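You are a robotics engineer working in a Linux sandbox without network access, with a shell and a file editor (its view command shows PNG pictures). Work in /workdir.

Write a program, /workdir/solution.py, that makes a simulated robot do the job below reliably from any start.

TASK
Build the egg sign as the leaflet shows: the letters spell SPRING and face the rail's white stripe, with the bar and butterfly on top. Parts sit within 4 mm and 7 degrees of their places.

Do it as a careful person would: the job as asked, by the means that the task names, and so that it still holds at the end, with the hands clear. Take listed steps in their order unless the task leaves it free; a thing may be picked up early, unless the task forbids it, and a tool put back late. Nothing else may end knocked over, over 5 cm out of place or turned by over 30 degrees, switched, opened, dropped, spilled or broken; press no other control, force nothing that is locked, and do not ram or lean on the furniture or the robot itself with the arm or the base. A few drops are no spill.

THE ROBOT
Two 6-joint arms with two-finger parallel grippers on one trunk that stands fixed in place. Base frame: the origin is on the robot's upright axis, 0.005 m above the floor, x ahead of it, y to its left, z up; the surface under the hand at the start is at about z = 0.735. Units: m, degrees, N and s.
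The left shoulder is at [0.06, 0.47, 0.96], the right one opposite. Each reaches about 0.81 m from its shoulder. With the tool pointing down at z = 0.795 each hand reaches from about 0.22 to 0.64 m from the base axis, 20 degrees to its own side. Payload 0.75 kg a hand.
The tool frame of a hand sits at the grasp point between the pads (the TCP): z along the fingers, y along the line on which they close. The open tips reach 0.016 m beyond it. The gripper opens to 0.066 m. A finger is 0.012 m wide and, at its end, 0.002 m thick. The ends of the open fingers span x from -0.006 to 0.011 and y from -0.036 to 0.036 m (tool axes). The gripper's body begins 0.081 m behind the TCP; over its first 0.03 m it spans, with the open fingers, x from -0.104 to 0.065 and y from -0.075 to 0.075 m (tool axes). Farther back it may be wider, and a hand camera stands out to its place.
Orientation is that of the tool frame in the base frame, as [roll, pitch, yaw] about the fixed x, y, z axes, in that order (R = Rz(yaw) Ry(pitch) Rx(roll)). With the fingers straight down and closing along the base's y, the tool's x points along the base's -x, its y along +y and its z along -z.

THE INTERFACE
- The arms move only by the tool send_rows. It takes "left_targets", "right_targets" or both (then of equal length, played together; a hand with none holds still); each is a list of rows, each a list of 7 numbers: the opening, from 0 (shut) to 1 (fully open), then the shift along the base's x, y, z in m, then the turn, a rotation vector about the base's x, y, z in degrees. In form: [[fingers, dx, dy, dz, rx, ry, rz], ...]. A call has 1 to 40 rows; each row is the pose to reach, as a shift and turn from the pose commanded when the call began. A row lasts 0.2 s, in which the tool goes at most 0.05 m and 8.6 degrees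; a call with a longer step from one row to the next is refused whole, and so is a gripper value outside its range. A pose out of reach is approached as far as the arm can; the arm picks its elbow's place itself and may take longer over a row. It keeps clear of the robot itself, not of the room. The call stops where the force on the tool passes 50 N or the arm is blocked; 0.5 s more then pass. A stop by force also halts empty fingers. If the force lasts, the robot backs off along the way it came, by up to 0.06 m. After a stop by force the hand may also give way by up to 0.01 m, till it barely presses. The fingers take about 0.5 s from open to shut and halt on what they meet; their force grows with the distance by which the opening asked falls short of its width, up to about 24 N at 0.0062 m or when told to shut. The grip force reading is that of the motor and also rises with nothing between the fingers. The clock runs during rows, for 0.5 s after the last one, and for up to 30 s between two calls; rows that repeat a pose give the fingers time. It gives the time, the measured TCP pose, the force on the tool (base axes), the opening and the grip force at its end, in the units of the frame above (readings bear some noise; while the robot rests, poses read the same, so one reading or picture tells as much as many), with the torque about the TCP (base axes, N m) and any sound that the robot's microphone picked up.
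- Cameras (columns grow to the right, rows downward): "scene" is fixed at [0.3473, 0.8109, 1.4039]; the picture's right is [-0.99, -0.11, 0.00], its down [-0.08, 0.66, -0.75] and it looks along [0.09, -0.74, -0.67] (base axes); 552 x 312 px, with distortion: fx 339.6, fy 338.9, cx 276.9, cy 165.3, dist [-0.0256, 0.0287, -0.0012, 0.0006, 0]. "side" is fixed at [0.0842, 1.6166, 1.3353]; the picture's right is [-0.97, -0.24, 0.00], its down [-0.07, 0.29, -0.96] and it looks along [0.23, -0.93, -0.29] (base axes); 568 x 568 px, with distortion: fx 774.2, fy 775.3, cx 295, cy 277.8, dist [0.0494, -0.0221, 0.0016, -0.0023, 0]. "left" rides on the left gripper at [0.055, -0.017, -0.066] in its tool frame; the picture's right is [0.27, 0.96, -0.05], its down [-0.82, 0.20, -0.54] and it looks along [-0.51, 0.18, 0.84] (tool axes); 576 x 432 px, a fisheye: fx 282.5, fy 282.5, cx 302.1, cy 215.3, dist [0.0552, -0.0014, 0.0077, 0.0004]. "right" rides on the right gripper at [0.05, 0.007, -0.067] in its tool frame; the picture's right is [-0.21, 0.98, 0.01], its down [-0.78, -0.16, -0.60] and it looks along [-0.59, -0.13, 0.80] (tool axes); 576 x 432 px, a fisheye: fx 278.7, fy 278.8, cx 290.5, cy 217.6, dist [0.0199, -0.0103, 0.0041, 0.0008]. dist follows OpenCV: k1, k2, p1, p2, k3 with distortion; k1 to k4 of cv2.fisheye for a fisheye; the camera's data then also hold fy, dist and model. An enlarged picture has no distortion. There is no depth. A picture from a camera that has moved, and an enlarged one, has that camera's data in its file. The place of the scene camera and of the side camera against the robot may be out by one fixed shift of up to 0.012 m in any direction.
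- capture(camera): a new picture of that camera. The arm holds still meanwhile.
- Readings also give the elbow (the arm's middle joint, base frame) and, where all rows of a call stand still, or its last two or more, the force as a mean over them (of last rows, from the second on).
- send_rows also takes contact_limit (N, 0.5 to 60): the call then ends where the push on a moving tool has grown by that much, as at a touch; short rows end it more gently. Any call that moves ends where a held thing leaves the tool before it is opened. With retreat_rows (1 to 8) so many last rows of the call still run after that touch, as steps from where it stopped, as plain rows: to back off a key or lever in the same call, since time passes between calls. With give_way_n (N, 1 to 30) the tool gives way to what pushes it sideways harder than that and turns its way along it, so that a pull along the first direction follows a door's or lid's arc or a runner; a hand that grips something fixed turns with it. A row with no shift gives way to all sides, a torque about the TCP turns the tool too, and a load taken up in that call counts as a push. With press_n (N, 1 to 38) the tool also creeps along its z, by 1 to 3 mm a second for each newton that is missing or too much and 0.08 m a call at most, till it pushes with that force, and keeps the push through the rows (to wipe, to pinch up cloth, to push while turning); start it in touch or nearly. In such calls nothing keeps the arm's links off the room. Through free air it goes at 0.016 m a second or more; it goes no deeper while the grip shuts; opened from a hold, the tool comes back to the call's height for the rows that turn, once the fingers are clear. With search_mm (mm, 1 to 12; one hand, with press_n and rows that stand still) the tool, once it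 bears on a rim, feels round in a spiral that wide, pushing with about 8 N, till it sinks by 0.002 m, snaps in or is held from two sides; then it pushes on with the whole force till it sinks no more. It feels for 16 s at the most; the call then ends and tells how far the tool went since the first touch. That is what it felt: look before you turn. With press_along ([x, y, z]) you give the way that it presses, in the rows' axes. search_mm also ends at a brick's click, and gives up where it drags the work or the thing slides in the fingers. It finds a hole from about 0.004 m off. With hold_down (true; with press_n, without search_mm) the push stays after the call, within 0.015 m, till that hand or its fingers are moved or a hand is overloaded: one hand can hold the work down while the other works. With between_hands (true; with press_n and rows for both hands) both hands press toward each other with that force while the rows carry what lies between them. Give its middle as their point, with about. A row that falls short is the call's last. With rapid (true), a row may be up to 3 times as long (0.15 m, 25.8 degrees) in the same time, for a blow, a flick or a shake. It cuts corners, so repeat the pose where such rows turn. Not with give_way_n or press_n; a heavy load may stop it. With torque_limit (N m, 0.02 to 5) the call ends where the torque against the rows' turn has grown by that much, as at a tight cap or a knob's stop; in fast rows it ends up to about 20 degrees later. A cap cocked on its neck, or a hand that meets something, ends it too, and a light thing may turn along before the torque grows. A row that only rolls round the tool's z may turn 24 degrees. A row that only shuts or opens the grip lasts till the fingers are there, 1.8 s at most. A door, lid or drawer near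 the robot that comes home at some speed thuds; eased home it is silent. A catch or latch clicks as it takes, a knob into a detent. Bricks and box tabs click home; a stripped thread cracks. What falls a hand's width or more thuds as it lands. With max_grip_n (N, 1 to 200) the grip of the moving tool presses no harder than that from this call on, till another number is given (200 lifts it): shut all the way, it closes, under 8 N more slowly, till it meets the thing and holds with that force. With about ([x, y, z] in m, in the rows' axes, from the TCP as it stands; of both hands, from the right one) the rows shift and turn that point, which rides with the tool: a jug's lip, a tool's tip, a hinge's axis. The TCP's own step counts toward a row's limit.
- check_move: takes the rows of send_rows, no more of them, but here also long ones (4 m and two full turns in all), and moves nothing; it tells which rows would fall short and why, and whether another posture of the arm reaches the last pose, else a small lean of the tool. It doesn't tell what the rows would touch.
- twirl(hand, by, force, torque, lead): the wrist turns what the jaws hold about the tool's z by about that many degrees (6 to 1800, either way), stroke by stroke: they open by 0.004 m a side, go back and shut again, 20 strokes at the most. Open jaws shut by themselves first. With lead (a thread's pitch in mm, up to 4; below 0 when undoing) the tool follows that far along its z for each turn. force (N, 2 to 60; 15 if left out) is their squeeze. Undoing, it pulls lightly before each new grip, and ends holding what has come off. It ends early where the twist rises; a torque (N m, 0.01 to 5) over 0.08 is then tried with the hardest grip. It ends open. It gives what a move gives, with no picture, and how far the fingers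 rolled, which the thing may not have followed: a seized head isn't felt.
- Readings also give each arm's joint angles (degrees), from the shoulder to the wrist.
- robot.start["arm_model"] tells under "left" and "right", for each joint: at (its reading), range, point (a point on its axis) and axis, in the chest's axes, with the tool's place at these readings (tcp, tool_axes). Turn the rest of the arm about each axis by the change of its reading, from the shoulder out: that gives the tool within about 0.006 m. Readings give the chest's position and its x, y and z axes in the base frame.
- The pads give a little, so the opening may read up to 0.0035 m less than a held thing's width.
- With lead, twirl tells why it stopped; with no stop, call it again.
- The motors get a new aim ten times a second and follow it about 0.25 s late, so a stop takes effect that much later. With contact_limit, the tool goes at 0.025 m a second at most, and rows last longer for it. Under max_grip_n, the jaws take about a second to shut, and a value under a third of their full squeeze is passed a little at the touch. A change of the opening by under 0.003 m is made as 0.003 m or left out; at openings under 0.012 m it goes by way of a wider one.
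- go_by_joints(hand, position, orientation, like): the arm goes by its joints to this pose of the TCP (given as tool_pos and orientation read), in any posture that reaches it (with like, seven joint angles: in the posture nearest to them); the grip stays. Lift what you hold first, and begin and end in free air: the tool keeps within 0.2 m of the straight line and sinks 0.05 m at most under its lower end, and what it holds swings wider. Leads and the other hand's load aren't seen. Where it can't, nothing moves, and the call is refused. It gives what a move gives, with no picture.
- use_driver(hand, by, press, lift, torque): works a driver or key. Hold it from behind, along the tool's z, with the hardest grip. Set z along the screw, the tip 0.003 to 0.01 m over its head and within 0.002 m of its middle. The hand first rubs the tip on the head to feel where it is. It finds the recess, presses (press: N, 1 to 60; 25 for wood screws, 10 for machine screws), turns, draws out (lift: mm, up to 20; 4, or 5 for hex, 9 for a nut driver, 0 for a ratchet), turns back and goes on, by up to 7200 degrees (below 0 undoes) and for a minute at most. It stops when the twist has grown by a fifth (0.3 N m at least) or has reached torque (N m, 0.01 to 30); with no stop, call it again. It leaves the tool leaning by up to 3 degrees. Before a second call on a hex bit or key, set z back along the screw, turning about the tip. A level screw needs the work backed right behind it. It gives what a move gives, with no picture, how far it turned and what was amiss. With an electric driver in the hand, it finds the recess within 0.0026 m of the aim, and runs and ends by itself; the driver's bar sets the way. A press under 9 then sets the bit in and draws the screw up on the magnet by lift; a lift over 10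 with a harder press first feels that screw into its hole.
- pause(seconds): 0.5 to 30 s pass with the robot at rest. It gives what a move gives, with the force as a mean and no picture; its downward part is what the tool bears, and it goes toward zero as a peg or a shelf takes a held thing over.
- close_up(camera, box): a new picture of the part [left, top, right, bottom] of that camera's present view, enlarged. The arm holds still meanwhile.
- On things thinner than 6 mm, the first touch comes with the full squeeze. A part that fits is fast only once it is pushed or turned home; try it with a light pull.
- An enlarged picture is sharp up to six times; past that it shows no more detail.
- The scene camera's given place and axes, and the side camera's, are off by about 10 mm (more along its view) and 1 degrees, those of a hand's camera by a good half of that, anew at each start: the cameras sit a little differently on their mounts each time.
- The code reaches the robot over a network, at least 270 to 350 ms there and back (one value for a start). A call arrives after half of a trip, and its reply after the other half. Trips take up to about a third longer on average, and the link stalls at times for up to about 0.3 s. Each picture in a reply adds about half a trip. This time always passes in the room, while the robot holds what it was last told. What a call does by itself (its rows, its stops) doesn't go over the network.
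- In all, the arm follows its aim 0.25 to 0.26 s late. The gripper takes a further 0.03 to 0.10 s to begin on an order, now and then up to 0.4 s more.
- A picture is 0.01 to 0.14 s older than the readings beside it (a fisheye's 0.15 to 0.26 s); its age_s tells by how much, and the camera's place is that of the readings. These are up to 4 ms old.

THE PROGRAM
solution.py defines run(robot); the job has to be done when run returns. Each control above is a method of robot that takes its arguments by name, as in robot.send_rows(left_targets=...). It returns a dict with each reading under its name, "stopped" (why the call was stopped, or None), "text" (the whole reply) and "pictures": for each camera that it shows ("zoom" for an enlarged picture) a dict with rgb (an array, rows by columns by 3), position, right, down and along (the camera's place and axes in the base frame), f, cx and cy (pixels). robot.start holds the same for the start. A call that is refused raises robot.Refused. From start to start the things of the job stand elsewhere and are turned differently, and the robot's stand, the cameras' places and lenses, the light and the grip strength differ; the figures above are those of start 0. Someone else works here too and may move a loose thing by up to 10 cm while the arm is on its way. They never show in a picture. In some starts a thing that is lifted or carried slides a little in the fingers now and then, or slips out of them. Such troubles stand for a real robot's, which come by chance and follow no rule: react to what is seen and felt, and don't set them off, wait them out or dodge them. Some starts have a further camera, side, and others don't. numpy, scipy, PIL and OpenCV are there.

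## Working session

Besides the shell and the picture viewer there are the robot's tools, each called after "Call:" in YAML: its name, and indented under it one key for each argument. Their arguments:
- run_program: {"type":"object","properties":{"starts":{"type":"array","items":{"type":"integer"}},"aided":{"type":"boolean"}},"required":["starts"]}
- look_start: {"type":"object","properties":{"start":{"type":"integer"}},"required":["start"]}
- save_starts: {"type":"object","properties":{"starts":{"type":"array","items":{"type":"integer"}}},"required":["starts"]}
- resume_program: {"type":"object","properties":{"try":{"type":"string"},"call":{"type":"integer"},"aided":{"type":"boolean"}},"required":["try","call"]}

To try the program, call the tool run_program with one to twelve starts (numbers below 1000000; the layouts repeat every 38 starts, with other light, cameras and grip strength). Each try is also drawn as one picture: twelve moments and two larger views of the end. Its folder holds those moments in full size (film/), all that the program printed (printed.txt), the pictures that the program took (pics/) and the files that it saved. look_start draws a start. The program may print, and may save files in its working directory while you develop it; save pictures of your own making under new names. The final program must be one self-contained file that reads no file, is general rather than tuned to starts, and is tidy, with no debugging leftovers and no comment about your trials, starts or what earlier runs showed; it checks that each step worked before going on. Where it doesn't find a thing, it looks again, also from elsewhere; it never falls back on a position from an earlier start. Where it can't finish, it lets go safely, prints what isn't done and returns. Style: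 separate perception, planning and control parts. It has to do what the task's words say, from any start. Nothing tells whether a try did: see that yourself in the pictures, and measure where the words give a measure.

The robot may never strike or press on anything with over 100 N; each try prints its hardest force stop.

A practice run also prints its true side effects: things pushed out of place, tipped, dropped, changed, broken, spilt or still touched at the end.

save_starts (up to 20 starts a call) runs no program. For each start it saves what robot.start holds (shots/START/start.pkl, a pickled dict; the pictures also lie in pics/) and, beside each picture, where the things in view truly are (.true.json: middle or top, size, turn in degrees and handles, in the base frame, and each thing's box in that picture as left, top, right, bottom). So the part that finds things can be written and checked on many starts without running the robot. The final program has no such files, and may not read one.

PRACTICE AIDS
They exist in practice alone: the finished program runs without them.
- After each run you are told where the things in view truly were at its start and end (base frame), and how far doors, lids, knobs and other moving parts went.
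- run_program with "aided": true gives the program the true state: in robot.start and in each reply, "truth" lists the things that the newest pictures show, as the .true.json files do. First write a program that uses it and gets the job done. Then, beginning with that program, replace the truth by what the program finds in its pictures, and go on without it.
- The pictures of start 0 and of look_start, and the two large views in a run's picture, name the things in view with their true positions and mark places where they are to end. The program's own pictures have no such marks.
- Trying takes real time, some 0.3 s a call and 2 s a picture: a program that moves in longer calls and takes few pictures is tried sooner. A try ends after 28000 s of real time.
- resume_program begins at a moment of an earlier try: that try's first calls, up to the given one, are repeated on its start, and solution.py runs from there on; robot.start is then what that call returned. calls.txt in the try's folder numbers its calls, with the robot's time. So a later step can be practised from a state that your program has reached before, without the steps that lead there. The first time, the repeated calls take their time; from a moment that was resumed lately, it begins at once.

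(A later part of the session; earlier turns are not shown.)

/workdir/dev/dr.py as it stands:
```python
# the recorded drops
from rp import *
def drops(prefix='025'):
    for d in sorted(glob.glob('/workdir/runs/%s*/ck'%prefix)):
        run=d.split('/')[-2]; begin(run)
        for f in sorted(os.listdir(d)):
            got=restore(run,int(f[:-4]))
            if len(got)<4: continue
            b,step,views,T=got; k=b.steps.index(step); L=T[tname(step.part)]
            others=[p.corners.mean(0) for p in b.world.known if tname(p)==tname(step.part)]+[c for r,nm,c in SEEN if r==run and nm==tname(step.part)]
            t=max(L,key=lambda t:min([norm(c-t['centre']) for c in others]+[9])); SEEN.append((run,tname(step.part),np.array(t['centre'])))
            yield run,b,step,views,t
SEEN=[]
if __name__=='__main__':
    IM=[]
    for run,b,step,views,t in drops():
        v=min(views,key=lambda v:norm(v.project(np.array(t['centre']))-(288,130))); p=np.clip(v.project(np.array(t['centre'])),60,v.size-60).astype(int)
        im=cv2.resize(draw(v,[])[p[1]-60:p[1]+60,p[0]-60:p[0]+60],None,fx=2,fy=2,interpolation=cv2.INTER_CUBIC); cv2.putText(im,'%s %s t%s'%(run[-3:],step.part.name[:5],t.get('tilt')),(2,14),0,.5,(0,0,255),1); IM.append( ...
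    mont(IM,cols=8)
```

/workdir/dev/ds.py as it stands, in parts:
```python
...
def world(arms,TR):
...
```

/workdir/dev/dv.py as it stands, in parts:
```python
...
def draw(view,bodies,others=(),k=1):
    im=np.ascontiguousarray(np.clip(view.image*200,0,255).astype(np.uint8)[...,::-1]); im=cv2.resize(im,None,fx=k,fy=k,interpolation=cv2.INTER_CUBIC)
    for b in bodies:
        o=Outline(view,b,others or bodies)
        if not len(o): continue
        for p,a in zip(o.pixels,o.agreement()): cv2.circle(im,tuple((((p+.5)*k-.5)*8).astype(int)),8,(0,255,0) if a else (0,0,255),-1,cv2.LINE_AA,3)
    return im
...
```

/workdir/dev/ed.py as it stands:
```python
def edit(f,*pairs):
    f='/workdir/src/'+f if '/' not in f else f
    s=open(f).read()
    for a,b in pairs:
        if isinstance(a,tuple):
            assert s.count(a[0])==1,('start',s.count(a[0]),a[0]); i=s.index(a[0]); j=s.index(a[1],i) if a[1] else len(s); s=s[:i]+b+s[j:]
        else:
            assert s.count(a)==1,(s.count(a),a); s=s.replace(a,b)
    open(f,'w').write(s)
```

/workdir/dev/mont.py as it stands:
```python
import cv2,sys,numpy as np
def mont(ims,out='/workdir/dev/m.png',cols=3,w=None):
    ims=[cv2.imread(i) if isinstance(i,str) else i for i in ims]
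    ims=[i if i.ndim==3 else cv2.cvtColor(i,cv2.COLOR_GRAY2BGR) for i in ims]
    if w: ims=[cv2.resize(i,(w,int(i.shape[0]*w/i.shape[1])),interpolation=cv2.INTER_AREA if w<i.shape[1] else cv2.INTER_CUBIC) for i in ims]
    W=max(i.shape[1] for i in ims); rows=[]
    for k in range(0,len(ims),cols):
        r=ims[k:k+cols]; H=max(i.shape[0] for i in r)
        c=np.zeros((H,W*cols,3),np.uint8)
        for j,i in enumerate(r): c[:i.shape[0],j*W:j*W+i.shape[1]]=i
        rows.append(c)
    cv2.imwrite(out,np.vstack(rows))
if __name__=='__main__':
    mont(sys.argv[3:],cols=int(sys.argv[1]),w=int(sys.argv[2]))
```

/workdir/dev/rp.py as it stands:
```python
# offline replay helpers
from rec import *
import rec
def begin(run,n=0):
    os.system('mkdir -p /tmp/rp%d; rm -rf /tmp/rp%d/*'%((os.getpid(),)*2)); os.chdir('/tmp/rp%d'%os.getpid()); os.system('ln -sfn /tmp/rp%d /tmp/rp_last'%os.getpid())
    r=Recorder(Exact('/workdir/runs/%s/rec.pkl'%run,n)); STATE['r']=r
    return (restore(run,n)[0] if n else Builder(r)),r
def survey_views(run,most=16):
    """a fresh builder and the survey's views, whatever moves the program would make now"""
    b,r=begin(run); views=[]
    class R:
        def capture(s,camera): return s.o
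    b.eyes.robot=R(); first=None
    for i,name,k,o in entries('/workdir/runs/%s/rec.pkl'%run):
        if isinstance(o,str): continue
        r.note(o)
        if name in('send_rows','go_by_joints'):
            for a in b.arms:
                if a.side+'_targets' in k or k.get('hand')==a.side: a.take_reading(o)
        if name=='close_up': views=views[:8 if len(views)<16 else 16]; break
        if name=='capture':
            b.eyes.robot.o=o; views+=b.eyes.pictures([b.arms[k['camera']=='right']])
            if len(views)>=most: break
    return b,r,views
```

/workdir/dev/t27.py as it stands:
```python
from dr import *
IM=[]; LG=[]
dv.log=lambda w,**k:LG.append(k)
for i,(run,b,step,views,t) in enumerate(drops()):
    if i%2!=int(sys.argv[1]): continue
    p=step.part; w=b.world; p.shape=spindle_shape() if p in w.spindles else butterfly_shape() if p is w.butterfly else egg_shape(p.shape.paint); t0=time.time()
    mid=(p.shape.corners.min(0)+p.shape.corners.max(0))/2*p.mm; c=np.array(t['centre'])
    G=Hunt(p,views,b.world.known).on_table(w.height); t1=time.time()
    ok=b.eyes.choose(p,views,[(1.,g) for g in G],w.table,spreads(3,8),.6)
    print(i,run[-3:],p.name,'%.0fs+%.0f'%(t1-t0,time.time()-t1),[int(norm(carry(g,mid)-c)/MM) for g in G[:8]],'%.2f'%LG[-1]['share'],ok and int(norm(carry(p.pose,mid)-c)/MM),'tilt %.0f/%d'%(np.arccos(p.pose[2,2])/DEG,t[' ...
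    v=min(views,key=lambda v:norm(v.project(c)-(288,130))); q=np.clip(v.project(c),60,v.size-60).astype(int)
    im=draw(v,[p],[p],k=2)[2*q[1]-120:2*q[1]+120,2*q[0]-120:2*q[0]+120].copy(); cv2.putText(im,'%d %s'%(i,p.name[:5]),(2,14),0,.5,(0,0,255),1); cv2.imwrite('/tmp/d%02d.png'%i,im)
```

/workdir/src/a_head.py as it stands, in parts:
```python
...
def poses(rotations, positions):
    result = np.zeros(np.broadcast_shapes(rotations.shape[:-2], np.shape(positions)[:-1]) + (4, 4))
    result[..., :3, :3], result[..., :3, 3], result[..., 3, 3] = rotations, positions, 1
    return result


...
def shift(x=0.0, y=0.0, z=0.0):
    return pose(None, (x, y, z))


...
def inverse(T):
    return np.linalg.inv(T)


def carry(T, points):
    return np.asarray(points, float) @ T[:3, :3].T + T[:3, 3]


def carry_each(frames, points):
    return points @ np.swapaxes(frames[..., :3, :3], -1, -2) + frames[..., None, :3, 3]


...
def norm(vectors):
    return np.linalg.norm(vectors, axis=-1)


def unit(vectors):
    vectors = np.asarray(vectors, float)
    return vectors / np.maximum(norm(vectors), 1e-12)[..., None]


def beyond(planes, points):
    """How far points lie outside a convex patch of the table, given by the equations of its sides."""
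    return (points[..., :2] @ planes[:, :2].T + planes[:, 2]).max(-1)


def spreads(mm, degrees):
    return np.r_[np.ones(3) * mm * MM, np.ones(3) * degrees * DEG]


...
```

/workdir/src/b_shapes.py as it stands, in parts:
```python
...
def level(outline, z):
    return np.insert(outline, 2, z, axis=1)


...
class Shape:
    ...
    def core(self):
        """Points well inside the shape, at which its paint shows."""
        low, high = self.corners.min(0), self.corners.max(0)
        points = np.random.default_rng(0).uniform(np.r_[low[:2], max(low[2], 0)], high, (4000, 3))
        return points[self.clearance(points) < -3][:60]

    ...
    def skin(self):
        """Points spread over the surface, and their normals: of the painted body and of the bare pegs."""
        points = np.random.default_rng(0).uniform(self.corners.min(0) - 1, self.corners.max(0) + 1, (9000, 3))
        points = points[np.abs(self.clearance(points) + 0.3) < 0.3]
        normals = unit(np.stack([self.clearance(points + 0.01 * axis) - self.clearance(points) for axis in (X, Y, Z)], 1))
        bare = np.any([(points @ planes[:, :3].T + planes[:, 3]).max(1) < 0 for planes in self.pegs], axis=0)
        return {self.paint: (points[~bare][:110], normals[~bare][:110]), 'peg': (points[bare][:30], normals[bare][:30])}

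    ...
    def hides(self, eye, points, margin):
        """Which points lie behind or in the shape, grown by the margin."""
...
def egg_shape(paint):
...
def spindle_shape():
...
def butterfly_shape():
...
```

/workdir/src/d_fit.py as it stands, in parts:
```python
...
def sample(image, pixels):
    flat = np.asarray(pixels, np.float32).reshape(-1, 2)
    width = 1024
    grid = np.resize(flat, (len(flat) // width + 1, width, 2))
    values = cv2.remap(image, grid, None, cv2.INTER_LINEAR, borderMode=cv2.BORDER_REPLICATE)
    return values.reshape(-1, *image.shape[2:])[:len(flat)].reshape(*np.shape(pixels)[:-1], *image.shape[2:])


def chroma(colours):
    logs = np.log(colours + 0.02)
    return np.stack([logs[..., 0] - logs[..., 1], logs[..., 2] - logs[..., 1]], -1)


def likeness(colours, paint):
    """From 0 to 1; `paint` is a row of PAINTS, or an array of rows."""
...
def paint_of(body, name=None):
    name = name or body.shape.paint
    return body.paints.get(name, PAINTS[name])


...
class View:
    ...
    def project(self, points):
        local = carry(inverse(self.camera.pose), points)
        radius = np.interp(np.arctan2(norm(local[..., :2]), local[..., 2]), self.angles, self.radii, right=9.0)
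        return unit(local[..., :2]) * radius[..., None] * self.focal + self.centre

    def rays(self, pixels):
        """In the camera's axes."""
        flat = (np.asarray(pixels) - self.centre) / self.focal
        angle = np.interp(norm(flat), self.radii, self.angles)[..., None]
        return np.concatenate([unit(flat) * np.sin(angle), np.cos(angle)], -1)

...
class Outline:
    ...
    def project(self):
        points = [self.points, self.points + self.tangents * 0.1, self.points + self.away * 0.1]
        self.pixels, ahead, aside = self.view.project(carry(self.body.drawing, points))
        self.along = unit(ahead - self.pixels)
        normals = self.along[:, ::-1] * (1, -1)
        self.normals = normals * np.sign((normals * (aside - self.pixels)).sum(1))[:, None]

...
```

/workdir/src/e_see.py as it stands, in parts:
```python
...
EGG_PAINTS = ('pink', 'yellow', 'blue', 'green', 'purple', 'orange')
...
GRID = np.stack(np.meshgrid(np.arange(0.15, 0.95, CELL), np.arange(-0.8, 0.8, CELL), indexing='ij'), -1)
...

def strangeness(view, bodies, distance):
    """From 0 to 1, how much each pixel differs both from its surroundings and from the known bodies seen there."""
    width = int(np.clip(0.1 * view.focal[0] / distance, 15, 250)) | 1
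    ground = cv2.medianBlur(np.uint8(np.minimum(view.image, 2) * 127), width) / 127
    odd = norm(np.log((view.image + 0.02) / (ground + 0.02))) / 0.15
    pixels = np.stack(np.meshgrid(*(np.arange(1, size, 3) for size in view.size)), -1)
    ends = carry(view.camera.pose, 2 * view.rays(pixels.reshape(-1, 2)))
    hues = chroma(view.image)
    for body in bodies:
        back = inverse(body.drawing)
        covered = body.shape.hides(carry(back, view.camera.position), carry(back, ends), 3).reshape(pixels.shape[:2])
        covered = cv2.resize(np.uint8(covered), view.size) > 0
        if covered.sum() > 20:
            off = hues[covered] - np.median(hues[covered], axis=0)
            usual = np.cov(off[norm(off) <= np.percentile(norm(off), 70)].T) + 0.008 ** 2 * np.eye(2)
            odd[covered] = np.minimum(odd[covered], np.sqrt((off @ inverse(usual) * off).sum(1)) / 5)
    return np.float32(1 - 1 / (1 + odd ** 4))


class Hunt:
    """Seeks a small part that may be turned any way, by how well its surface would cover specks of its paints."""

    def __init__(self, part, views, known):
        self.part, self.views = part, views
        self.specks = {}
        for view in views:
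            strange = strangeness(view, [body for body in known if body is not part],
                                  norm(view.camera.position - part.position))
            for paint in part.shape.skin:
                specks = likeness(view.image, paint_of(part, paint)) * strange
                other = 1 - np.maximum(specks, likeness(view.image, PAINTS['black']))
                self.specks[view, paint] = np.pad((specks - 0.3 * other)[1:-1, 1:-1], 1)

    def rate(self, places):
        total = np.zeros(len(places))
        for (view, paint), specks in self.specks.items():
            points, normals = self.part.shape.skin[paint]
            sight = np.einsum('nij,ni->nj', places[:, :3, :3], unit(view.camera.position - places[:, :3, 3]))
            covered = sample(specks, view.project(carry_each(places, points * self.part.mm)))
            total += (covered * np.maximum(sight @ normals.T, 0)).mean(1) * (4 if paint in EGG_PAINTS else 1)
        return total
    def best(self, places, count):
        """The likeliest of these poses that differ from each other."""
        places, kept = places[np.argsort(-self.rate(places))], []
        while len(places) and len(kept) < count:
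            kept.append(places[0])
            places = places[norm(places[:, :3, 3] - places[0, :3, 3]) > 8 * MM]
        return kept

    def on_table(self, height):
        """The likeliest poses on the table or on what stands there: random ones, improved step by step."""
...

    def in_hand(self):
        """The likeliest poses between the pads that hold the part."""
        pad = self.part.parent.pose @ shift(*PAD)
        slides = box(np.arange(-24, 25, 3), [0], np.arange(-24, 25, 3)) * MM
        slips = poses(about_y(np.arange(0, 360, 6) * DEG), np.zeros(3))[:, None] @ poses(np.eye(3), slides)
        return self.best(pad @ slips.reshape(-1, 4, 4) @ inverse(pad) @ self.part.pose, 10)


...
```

View /workdir/dev/m.png

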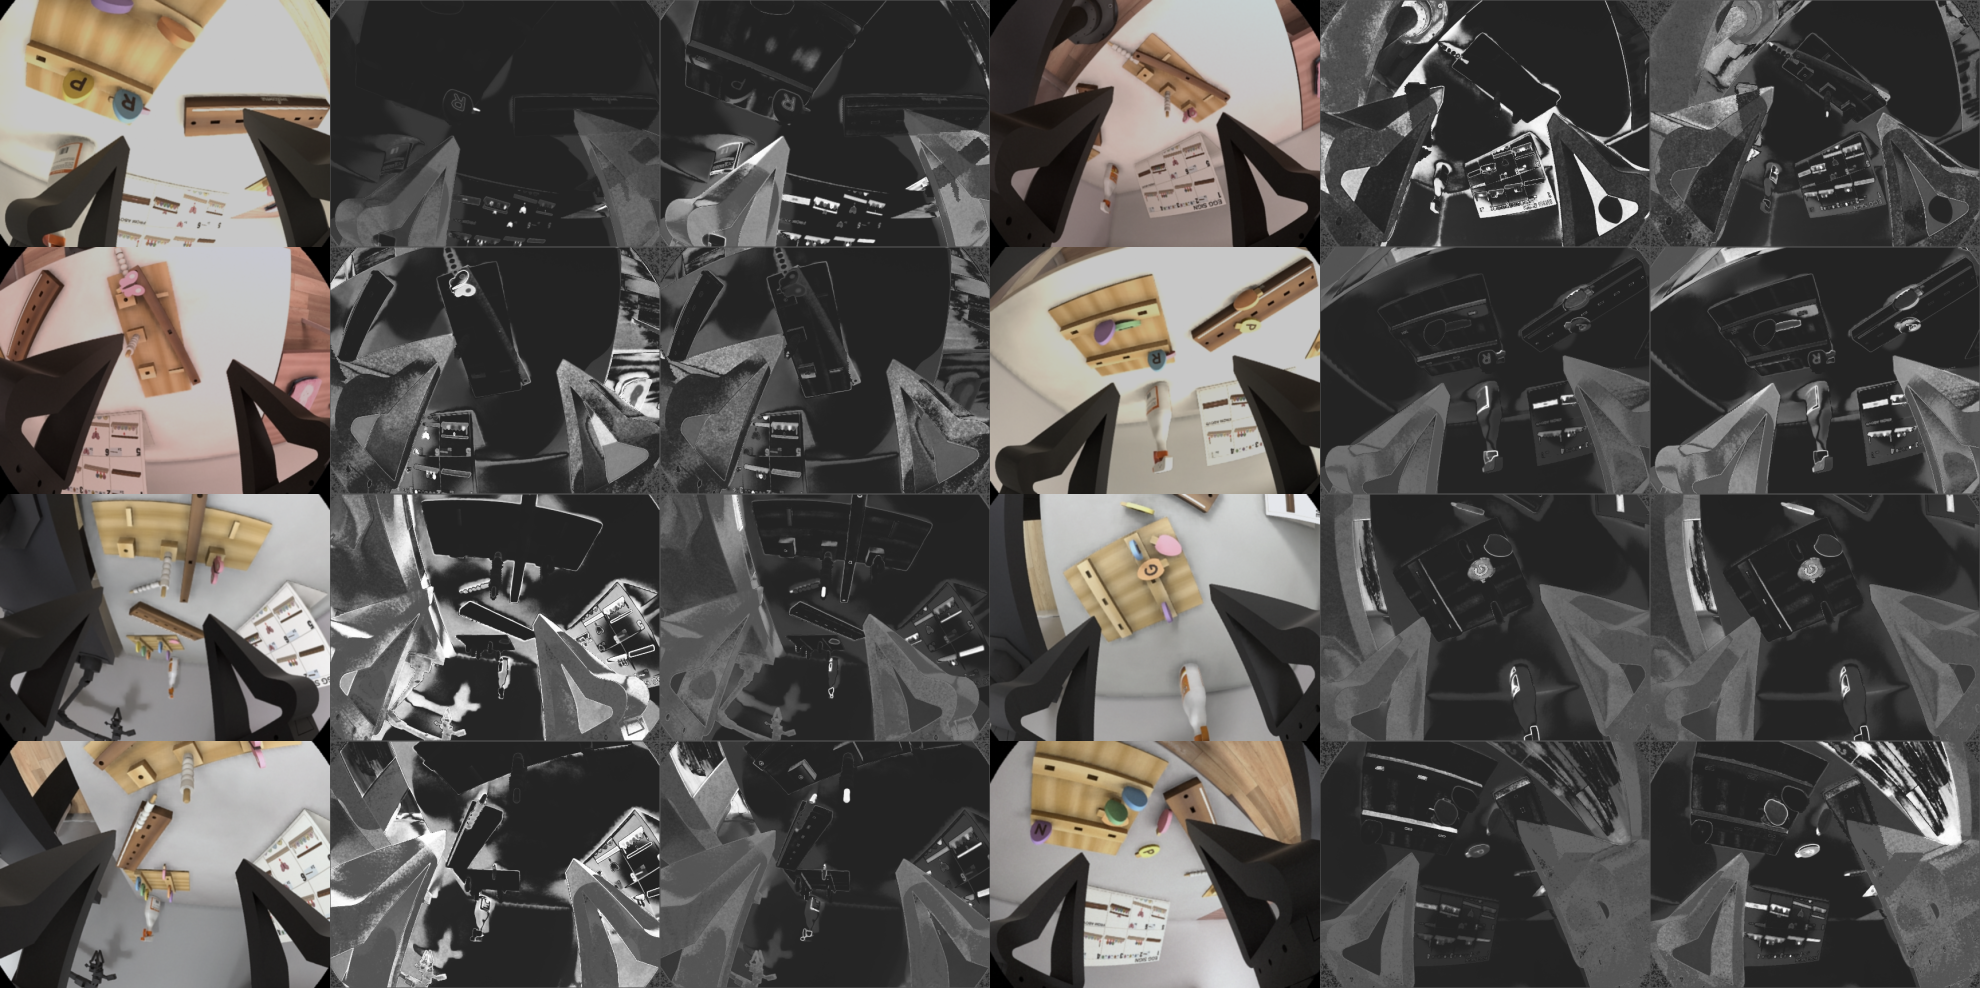

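```bash
cd /workdir/dev; export OMP_NUM_THREADS=1; python - <<'E'
from ed import edit
edit('e_see.py',(('def strangeness(','    def in_hand(self):'),'''def strangeness(view, bodies, distance):
    """From 0 to 1, how much each pixel differs both from the table round it and from the known bodies seen there."""
    def blurred(image):
        return cv2.blur(image, (int(0.1 * view.focal[0] / distance) + 9,) * 2)

    def covered_by(body):
        back = inverse(body.drawing)
        hidden = body.shape.hides(carry(back, view.camera.position), carry(back, ends), 3)
        return cv2.resize(np.uint8(hidden.reshape(pixels.shape[:2])), view.size) > 0

    pixels = np.stack(np.meshgrid(*(np.arange(1, size, 3) for size in view.size)), -1)
    ends = carry(view.camera.pose, 2 * view.rays(pixels.reshape(-1, 2)))
    bare = likeness(view.image, PAINTS['table'])[..., None] ** 2 + 1e-4
    odd = norm(np.log((view.image + 0.02) / (blurred(view.image * bare) / blurred(bare)[..., None] + 0.02))) / 0.2
    for covered in map(covered_by, bodies):
        if covered.sum() > 20:
            off = chroma(view.image[covered])
            off -= np.median(off, axis=0)
            usual = np.cov(off[norm(off) <= np.percentile(norm(off), 70)].T) + 0.008 ** 2 * np.eye(2)
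            odd[covered] = np.minimum(odd[covered], np.sqrt((off @ inverse(usual) * off).sum(1)) / 4)
    for covered in map(covered_by, view.covers):
        odd[covered] = 0
    return np.float32(1 - 1 / (1 + odd ** 4))


class Hunt:
    """Seeks a small part that may be turned any way, by how well its surface would cover specks of its paints."""

    def __init__(self, part, views, known):
        self.part, self.views = part, views
        self.random = np.random.default_rng(0)
        self.specks = {}
        for view in views:
            distance = norm(view.camera.position - part.position)
            strange = strangeness(view, [body for body in known if body is not part], distance)
            for paint in part.shape.skin:
                like = likeness(view.image, paint_of(part, paint))
                other = 1 - np.maximum(like, likeness(view.image, PAINTS['black']))
                self.specks[view, paint] = np.pad((like * strange - 0.3 * other)[1:-1, 1:-1], 1)

    def rate(self, places):
        total = np.zeros(len(places))
        for (view, paint), specks in self.specks.items():
            points, normals = self.part.shape.skin[paint]
            sight = np.einsum('nij,ni->nj', places[:, :3, :3], unit(view.camera.position - places[:, :3, 3]))
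            covered = sample(specks, view.project(carry_each(places, points * self.part.mm)))
            total += (covered * np.maximum(sight @ normals.T, 0)).mean(1) * (4 if paint in EGG_PAINTS else 1)
        return total

    def near(self, spot, paint):
        """The likeliest pose that has this paint at this spot: the best of many random ones, improved step by step."""
        part = self.part
        turned = Rotation.from_quat(self.random.normal(size=(1500, 4)))
        points = self.random.choice(part.shape.skin[paint][0], len(turned)) * part.mm
        places = poses(turned.as_matrix(), spot - turned.apply(points))
        scores = self.rate(places)
        middle = shift(*(part.shape.core.mean(0) * part.mm))
        for stride in np.geomspace(1, 0.2, 60):
            keep = np.argsort(-scores)[:int(80 * stride)]
            places, scores = places[keep], scores[keep]
            steps = self.random.normal(size=(len(keep), 6)) * spreads(5, 18) * stride
            stirred = poses(Rotation.from_rotvec(steps[:, 3:]).as_matrix(), steps[:, :3])
            tried = places @ middle @ stirred @ inverse(middle)
            rated = self.rate(tried)
            places[rated > scores] = tried[rated > scores]
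            scores = np.maximum(rated, scores)
        return places[scores.argmax()]

    def among(self, spots):
        """Likely poses at those of these spots where the views agree on a speck."""
        places = []
        for paint in self.part.shape.skin:
            odds = sum(sample(cv2.blur(self.specks[view, paint], (5, 5)), view.project(spots)) for view in self.views)
            for _ in range(5):
                spot = spots[odds.argmax()]
                places.append(self.near(spot, paint))
                odds[norm(spots - spot) < 25 * MM] = -np.inf
        return np.array(places)[np.argsort(-self.rate(np.array(places)))[:5]]

'''),
("        return self.best(pad @ slips.reshape(-1, 4, 4) @ inverse(pad) @ self.part.pose, 10)\n",
'''        places = pad @ slips @ inverse(pad) @ self.part.pose
        scores = self.rate(places.reshape(-1, 4, 4)).reshape(places.shape[:2])
        return [places[k, scores[k].argmax()] for k in np.argsort(-scores.max(1))[:8]]
'''),("np.arange(0, 360, 6) * DEG), np.zeros(3))","np.arange(0, 360, 10) * DEG), np.zeros(3))"))
s=open('t27.py').read()
s=s.replace("G=Hunt(p,views,b.world.known).on_table(w.height)","cells=GRID[beyond(b.room.desk,GRID)<.07]; G=Hunt(p,views,b.world.known).among(np.vstack([level(cells,w.height+z) for z in np.arange(4,60,6)*MM]))")
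open('t27.py','w').write(s)
E
(python t27.py 0 > /tmp/a0 & python t27.py 1 > /tmp/a1; wait); cat /tmp/a0 /tmp/a1 | sort -n; python mont.py 8 240 /tmp/d??.png
```

```text
0 127 egg S 4s+0 [19, 5, 6, 20, 6] 0.60 False tilt 1/93
1 127 spindle 1 4s+0 [439, 447, 443, 422, 459] 0.75 460 tilt 113/98
2 127 butterfly 4s+0 [341, 317, 16, 9, 9] 0.75 8 tilt 111/90
3 127 egg P 4s+0 [4, 7, 5, 17, 9] 0.91 3 tilt 94/90
4 127 egg I 4s+0 [3, 4, 5, 6, 8] 0.93 5 tilt 91/92
5 127 egg G 4s+0 [339, 8, 11, 8, 30] 0.79 10 tilt 176/90
6 127 egg R 4s+0 [4, 13, 5, 4, 15] 0.91 3 tilt 63/62
7 129 egg S 4s+0 [7, 6, 311, 27, 300] 0.77 9 tilt 31/95
8 129 spindle 1 4s+0 [280, 566, 539, 509, 460] 0.60 False tilt 10/90
9 129 butterfly 4s+0 [32, 17, 15, 570, 558] 0.95 12 tilt 110/97
10 129 egg P 4s+0 [52, 32, 15, 10, 20] 0.99 14 tilt 81/86
11 129 spindle 2 4s+1 [120, 120, 126, 14, 14] 0.60 False tilt 1/90
12 129 egg I 4s+0 [81, 54, 166, 43, 190] 0.60 False tilt 4/30
13 129 egg R 3s+0 [174, 176, 179, 183, 195] 0.68 175 tilt 62/90
14 131 egg S 4s+0 [4, 7, 9, 565, 556] 0.87 6 tilt 92/90
15 131 spindle 1 4s+0 [551, 475, 509, 468, 468] 0.60 False tilt 8/90
16 131 butterfly 4s+0 [7, 6, 7, 7, 5] 0.95 5 tilt 93/90
17 131 egg P 4s+0 [6, 5, 8, 11, 14] 0.94 6 tilt 92/90
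18 131 spindle 2 4s+1 [201, 249, 243, 207, 246] 0.78 246 tilt 99/99
19 131 egg I 4s+0 [6, 11, 16, 18, 62] 0.98 17 tilt 91/90
20 131 egg G 4s+0 [16, 15, 14, 24, 22] 0.83 17 tilt 83/90
21 131 egg R 4s+0 [45, 39, 22, 26, 13] 0.63 13 tilt 62/0
22 132 spindle 1 4s+1 [199, 200, 203, 207, 251] 0.60 False tilt 1/90
23 132 butterfly 4s+0 [6, 4, 5, 4, 3] 0.98 4 tilt 91/90
24 132 egg P 4s+0 [14, 7, 22, 38, 58] 0.88 59 tilt 80/90
25 132 spindle 2 4s+1 [253, 253, 279, 278, 290] 0.60 False tilt 1/90
26 132 egg I 4s+0 [107, 106, 106, 102, 100] 0.60 False tilt 3/90
27 132 egg G 4s+0 [362, 266, 246, 240, 57] 0.60 False tilt 0/90
28 132 egg R 4s+0 [17, 5, 3, 64, 83] 0.95 4 tilt 91/90
```

View /workdir/dev/m.png

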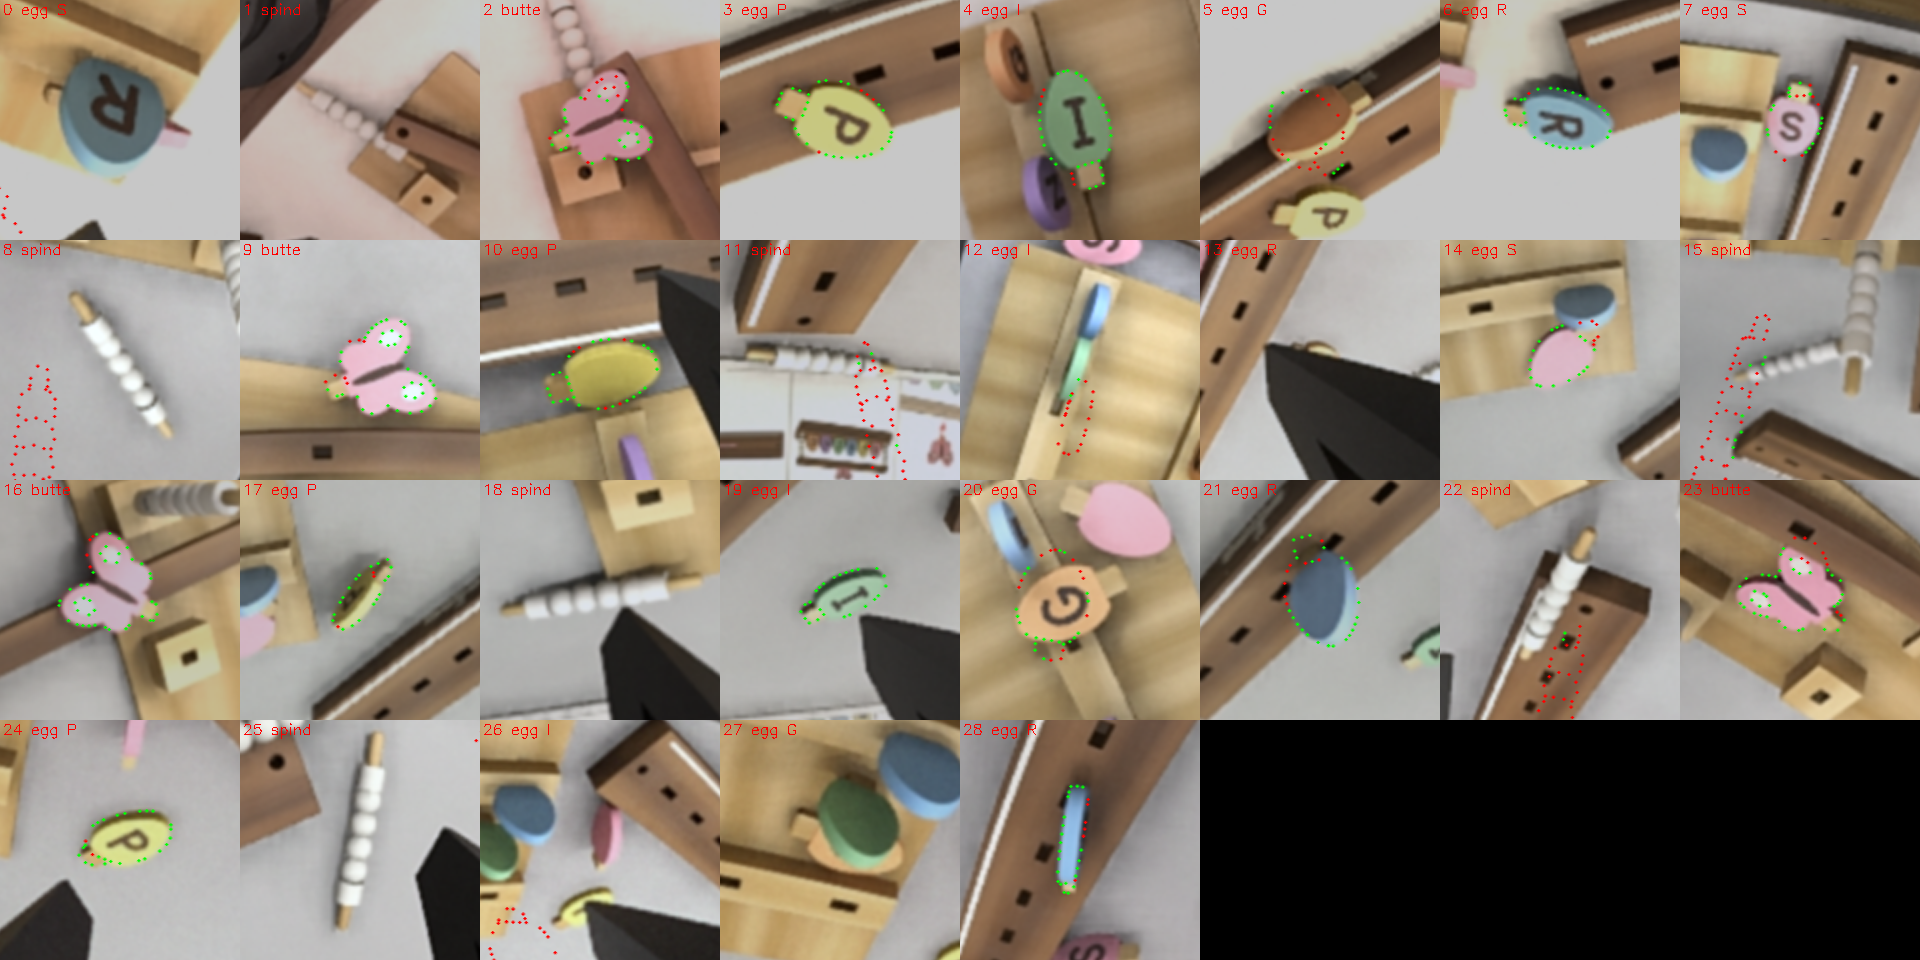

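```bash
cd /workdir/dev; export OMP_NUM_THREADS=1; cat > t28.py <<'E'
from dr import *
IM=[]
for i,(run,b,step,views,t) in enumerate(drops()):
    if i not in map(int,sys.argv[1:]): continue
    p=step.part; w=b.world; p.shape=spindle_shape() if p in w.spindles else butterfly_shape() if p is w.butterfly else egg_shape(p.shape.paint)
    h=Hunt(p,views,w.known); c=np.array(t['centre']); cells=GRID[beyond(b.room.desk,GRID)<.07]
    G=h.among(np.vstack([level(cells,w.height+z) for z in np.arange(4,60,6)*MM])); g=h.near(c,p.shape.paint)
    print(i,len(views),h.rate(G),h.rate(g[None]),beyond(b.room.desk,c))
    for v in views[:2]:
        im=draw(v,[])
        for k,T in enumerate([g,*G]): cv2.line(im,*[tuple(x) for x in v.project(carry(T,[(0,0,-.02),(0,0,.108)])).astype(int)],(0,0,255) if k else (0,255,0),1)
        IM+=[im]+[cv2.cvtColor(np.uint8(np.clip(h.specks[v,k]+.5,0,1.5)*170),cv2.COLOR_GRAY2BGR) for k in p.shape.skin]
mont(IM,cols=6,w=330)
E
python t28.py 8 18 25 22
```

```text
8 3 [1.376 1.197 1.196 1.193 1.187] [0.731] -0.12409141229096898
18 3 [0.995 0.945 0.924 0.914 0.902] [0.724] -0.021399628088358935
22 3 [1.078 1.078 1.05  1.047 0.985] [0.84] -0.12325684593277253
25 3 [1.073 1.062 1.061 1.053 1.048] [0.878] -0.13105958170398213
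```

View /workdir/dev/m.png

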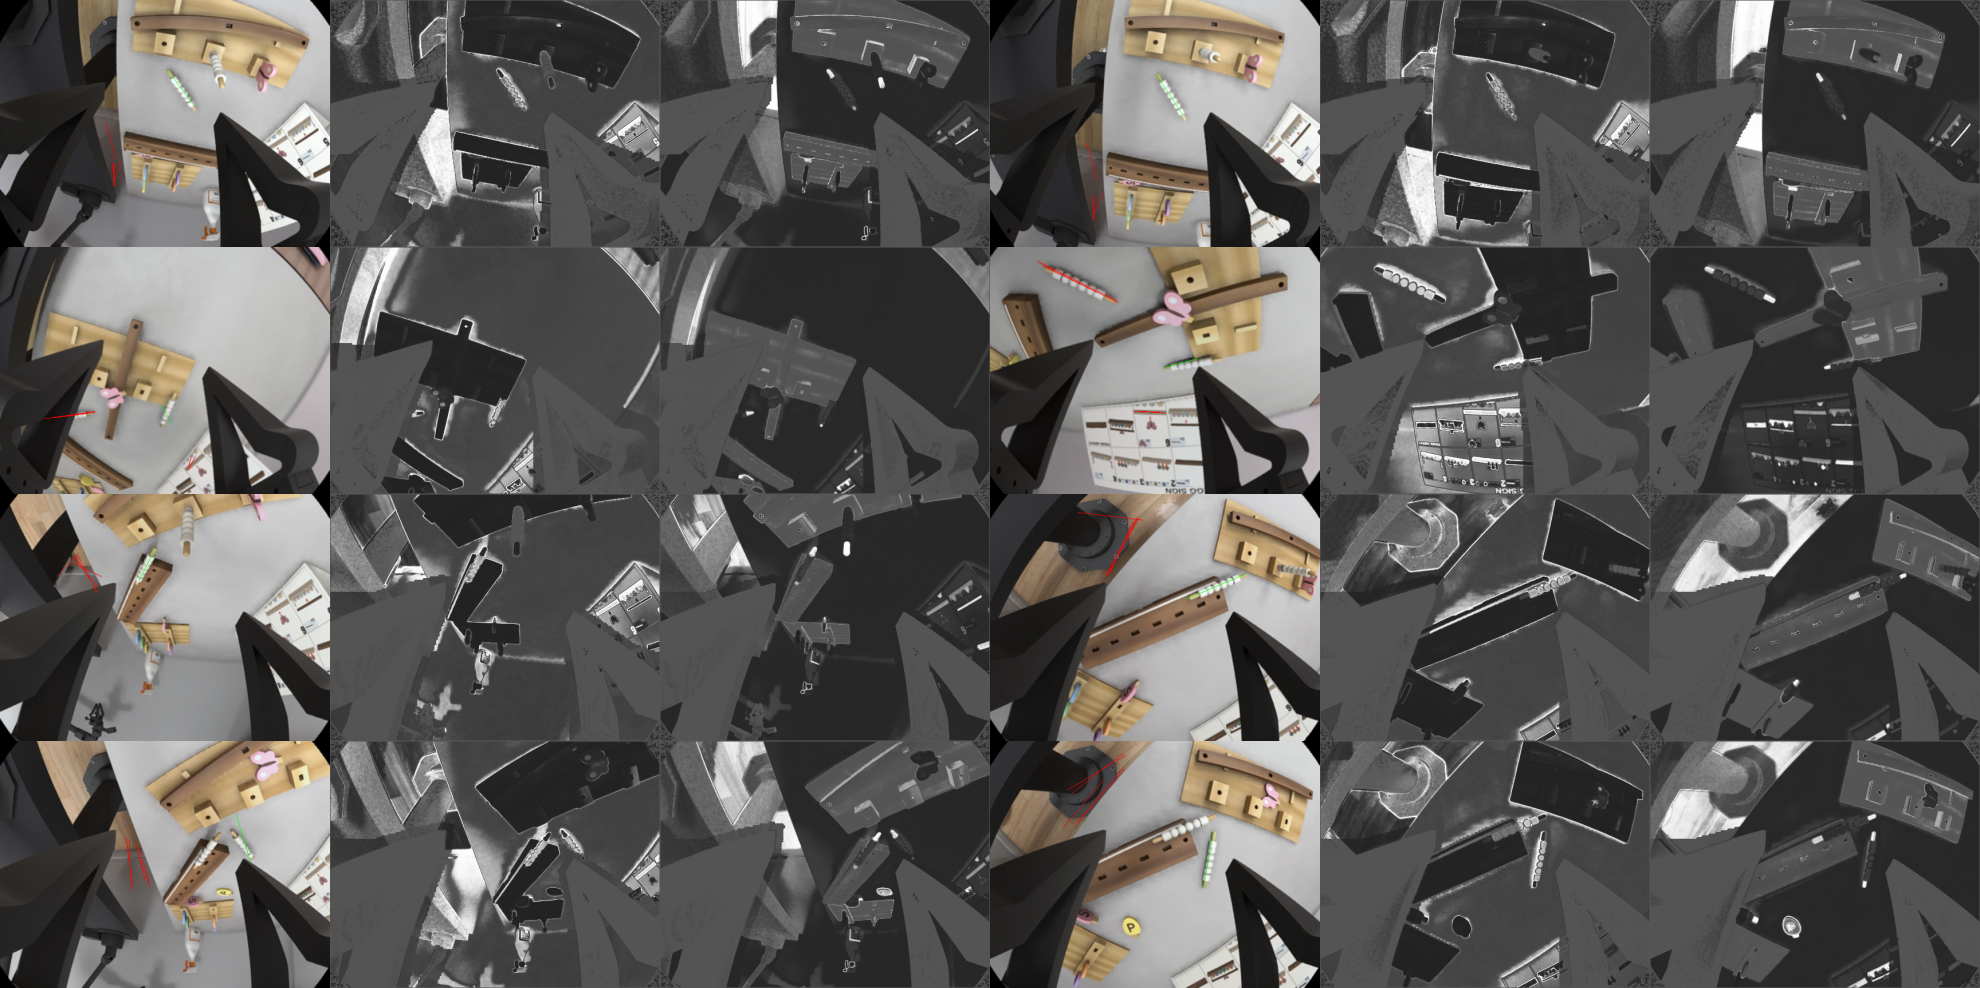

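```bash
cd /workdir/dev; export OMP_NUM_THREADS=1; python - <<'E'
from ed import edit
edit('e_see.py',(('def strangeness(','class Hunt:'),'''def strange_specks(view, bodies, width):
    """From 0 to 1, how much each pixel belongs to a speck, less than so many pixels wide, that differs both from
    the table round it and from the known bodies seen there."""
    def covered_by(body):
        back = inverse(body.drawing)
        hidden = body.shape.hides(carry(back, view.camera.position), carry(back, ends), 3)
        return cv2.resize(np.uint8(hidden.reshape(pixels.shape[:2])), view.size) > 0

    pixels = np.stack(np.meshgrid(*(np.arange(1, size, 3) for size in view.size)), -1)
    ends = carry(view.camera.pose, 2 * view.rays(pixels.reshape(-1, 2)))
    bare = likeness(view.image, PAINTS['table']) ** 2 + 1e-4
    table = cv2.blur(view.image * bare[..., None], (2 * width,) * 2) / cv2.blur(bare, (2 * width,) * 2)[..., None]
    odd = norm(np.log((view.image + 0.02) / (table + 0.02))) / 0.2
    for covered in map(covered_by, bodies):
        if covered.sum() > 20:
            off = chroma(view.image[covered])
            off -= np.median(off, axis=0)
            usual = np.cov(off[norm(off) <= np.percentile(norm(off), 70)].T) + 0.008 ** 2 * np.eye(2)
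            odd[covered] = np.minimum(odd[covered], np.sqrt((off @ inverse(usual) * off).sum(1)) / 4)
    specks = cv2.morphologyEx(np.float32(1 - 1 / (1 + odd ** 4)), cv2.MORPH_TOPHAT, np.ones((width, width), np.uint8))
    return specks * ~np.any([covered_by(body) for body in view.covers], axis=0)


'''),
('''            distance = norm(view.camera.position - part.position)
            strange = strangeness(view, [body for body in known if body is not part], distance)
''','''            width = int(min(0.06 * view.focal[0] / norm(view.camera.position - part.position), 400)) | 1
            strange = strange_specks(view, [body for body in known if body is not part], width)
'''))
E
sed -i 's/<.07\]/<.04]/' t27.py t28.py
(python t27.py 0 > /tmp/a0 & python t27.py 1 > /tmp/a1; wait); cat /tmp/a0 /tmp/a1 | sort -n; python t28.py 8 1 25 22 15
```

```text
0 127 egg S 3s+0 [7, 4, 2, 29, 28] 0.74 4 tilt 93/93
1 127 spindle 1 4s+0 [418, 437, 434, 434, 417] 0.75 437 tilt 113/98
2 127 butterfly 4s+0 [6, 4, 6, 2, 3] 0.73 4 tilt 124/90
3 127 egg P 4s+0 [8, 12, 5, 9, 11] 0.96 4 tilt 93/90
4 127 egg I 4s+0 [3, 4, 3, 7, 4] 0.92 5 tilt 91/92
5 127 egg G 4s+0 [8, 9, 5, 7, 5] 0.82 3 tilt 100/90
6 127 egg R 4s+0 [4, 13, 5, 19, 4] 0.91 4 tilt 64/62
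7 129 egg S 4s+0 [14, 10, 4, 16, 15] 0.77 15 tilt 67/95
8 129 spindle 1 4s+1 [8, 463, 337, 417, 630] 0.72 8 tilt 90/90
9 129 butterfly 4s+0 [31, 15, 12, 580, 577] 1.00 11 tilt 109/97
10 129 egg P 4s+0 [29, 40, 35, 10, 21] 0.97 26 tilt 87/86
11 129 spindle 2 4s+1 [122, 123, 14, 94, 48] 0.60 False tilt 1/90
12 129 egg I 4s+0 [94, 74, 54, 41, 27] 0.75 27 tilt 101/30
13 129 egg R 4s+0 [172, 175, 172, 175, 180] 0.77 172 tilt 63/90
14 131 egg S 4s+0 [9, 9, 8, 565, 567] 0.76 7 tilt 102/90
15 131 spindle 1 4s+0 [393, 403, 438, 455, 11] 0.85 9 tilt 86/90
16 131 butterfly 4s+0 [5, 6, 9, 6, 9] 0.94 5 tilt 92/90
17 131 egg P 4s+0 [6, 6, 5, 14, 6] 0.95 5 tilt 91/90
18 131 spindle 2 4s+1 [248, 249, 253, 244, 246] 0.83 246 tilt 94/99
19 131 egg I 3s+0 [6, 9, 12, 24, 62] 0.98 11 tilt 85/90
20 131 egg G 4s+0 [14, 14, 14, 22, 21] 0.81 15 tilt 85/90
21 131 egg R 3s+0 [25, 25, 42, 16, 13] 0.62 13 tilt 62/0
22 132 spindle 1 4s+1 [13, 5, 7, 180, 163] 0.71 13 tilt 84/90
23 132 butterfly 4s+0 [7, 4, 3, 6, 5] 0.93 4 tilt 97/90
24 132 egg P 4s+0 [432, 9, 11, 382, 8] 0.79 11 tilt 105/90
25 132 spindle 2 4s+1 [254, 22, 97, 250, 258] 0.61 19 tilt 97/90
26 132 egg I 4s+0 [106, 108, 108, 101, 97] 0.60 False tilt 3/90
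27 132 egg G 4s+0 [57, 41, 33, 19, 25] 0.72 27 tilt 91/90
28 132 egg R 4s+0 [11, 9, 18, 71, 65] 0.68 11 tilt 95/90
1 3 [1.097 1.015 1.004 0.984 0.92 ] [0.785] -0.0035738674132181902
8 3 [0.867 0.716 0.702 0.701 0.697] [0.789] -0.12409141229096898
15 3 [0.68  0.674 0.671 0.67  0.622] [0.631] -0.11255502223426311
22 3 [0.841 0.817 0.801 0.754 0.72 ] [0.947] -0.12325684593277253
25 3 [0.96  0.876 0.862 0.854 0.853] [0.879] -0.13105958170398213
```

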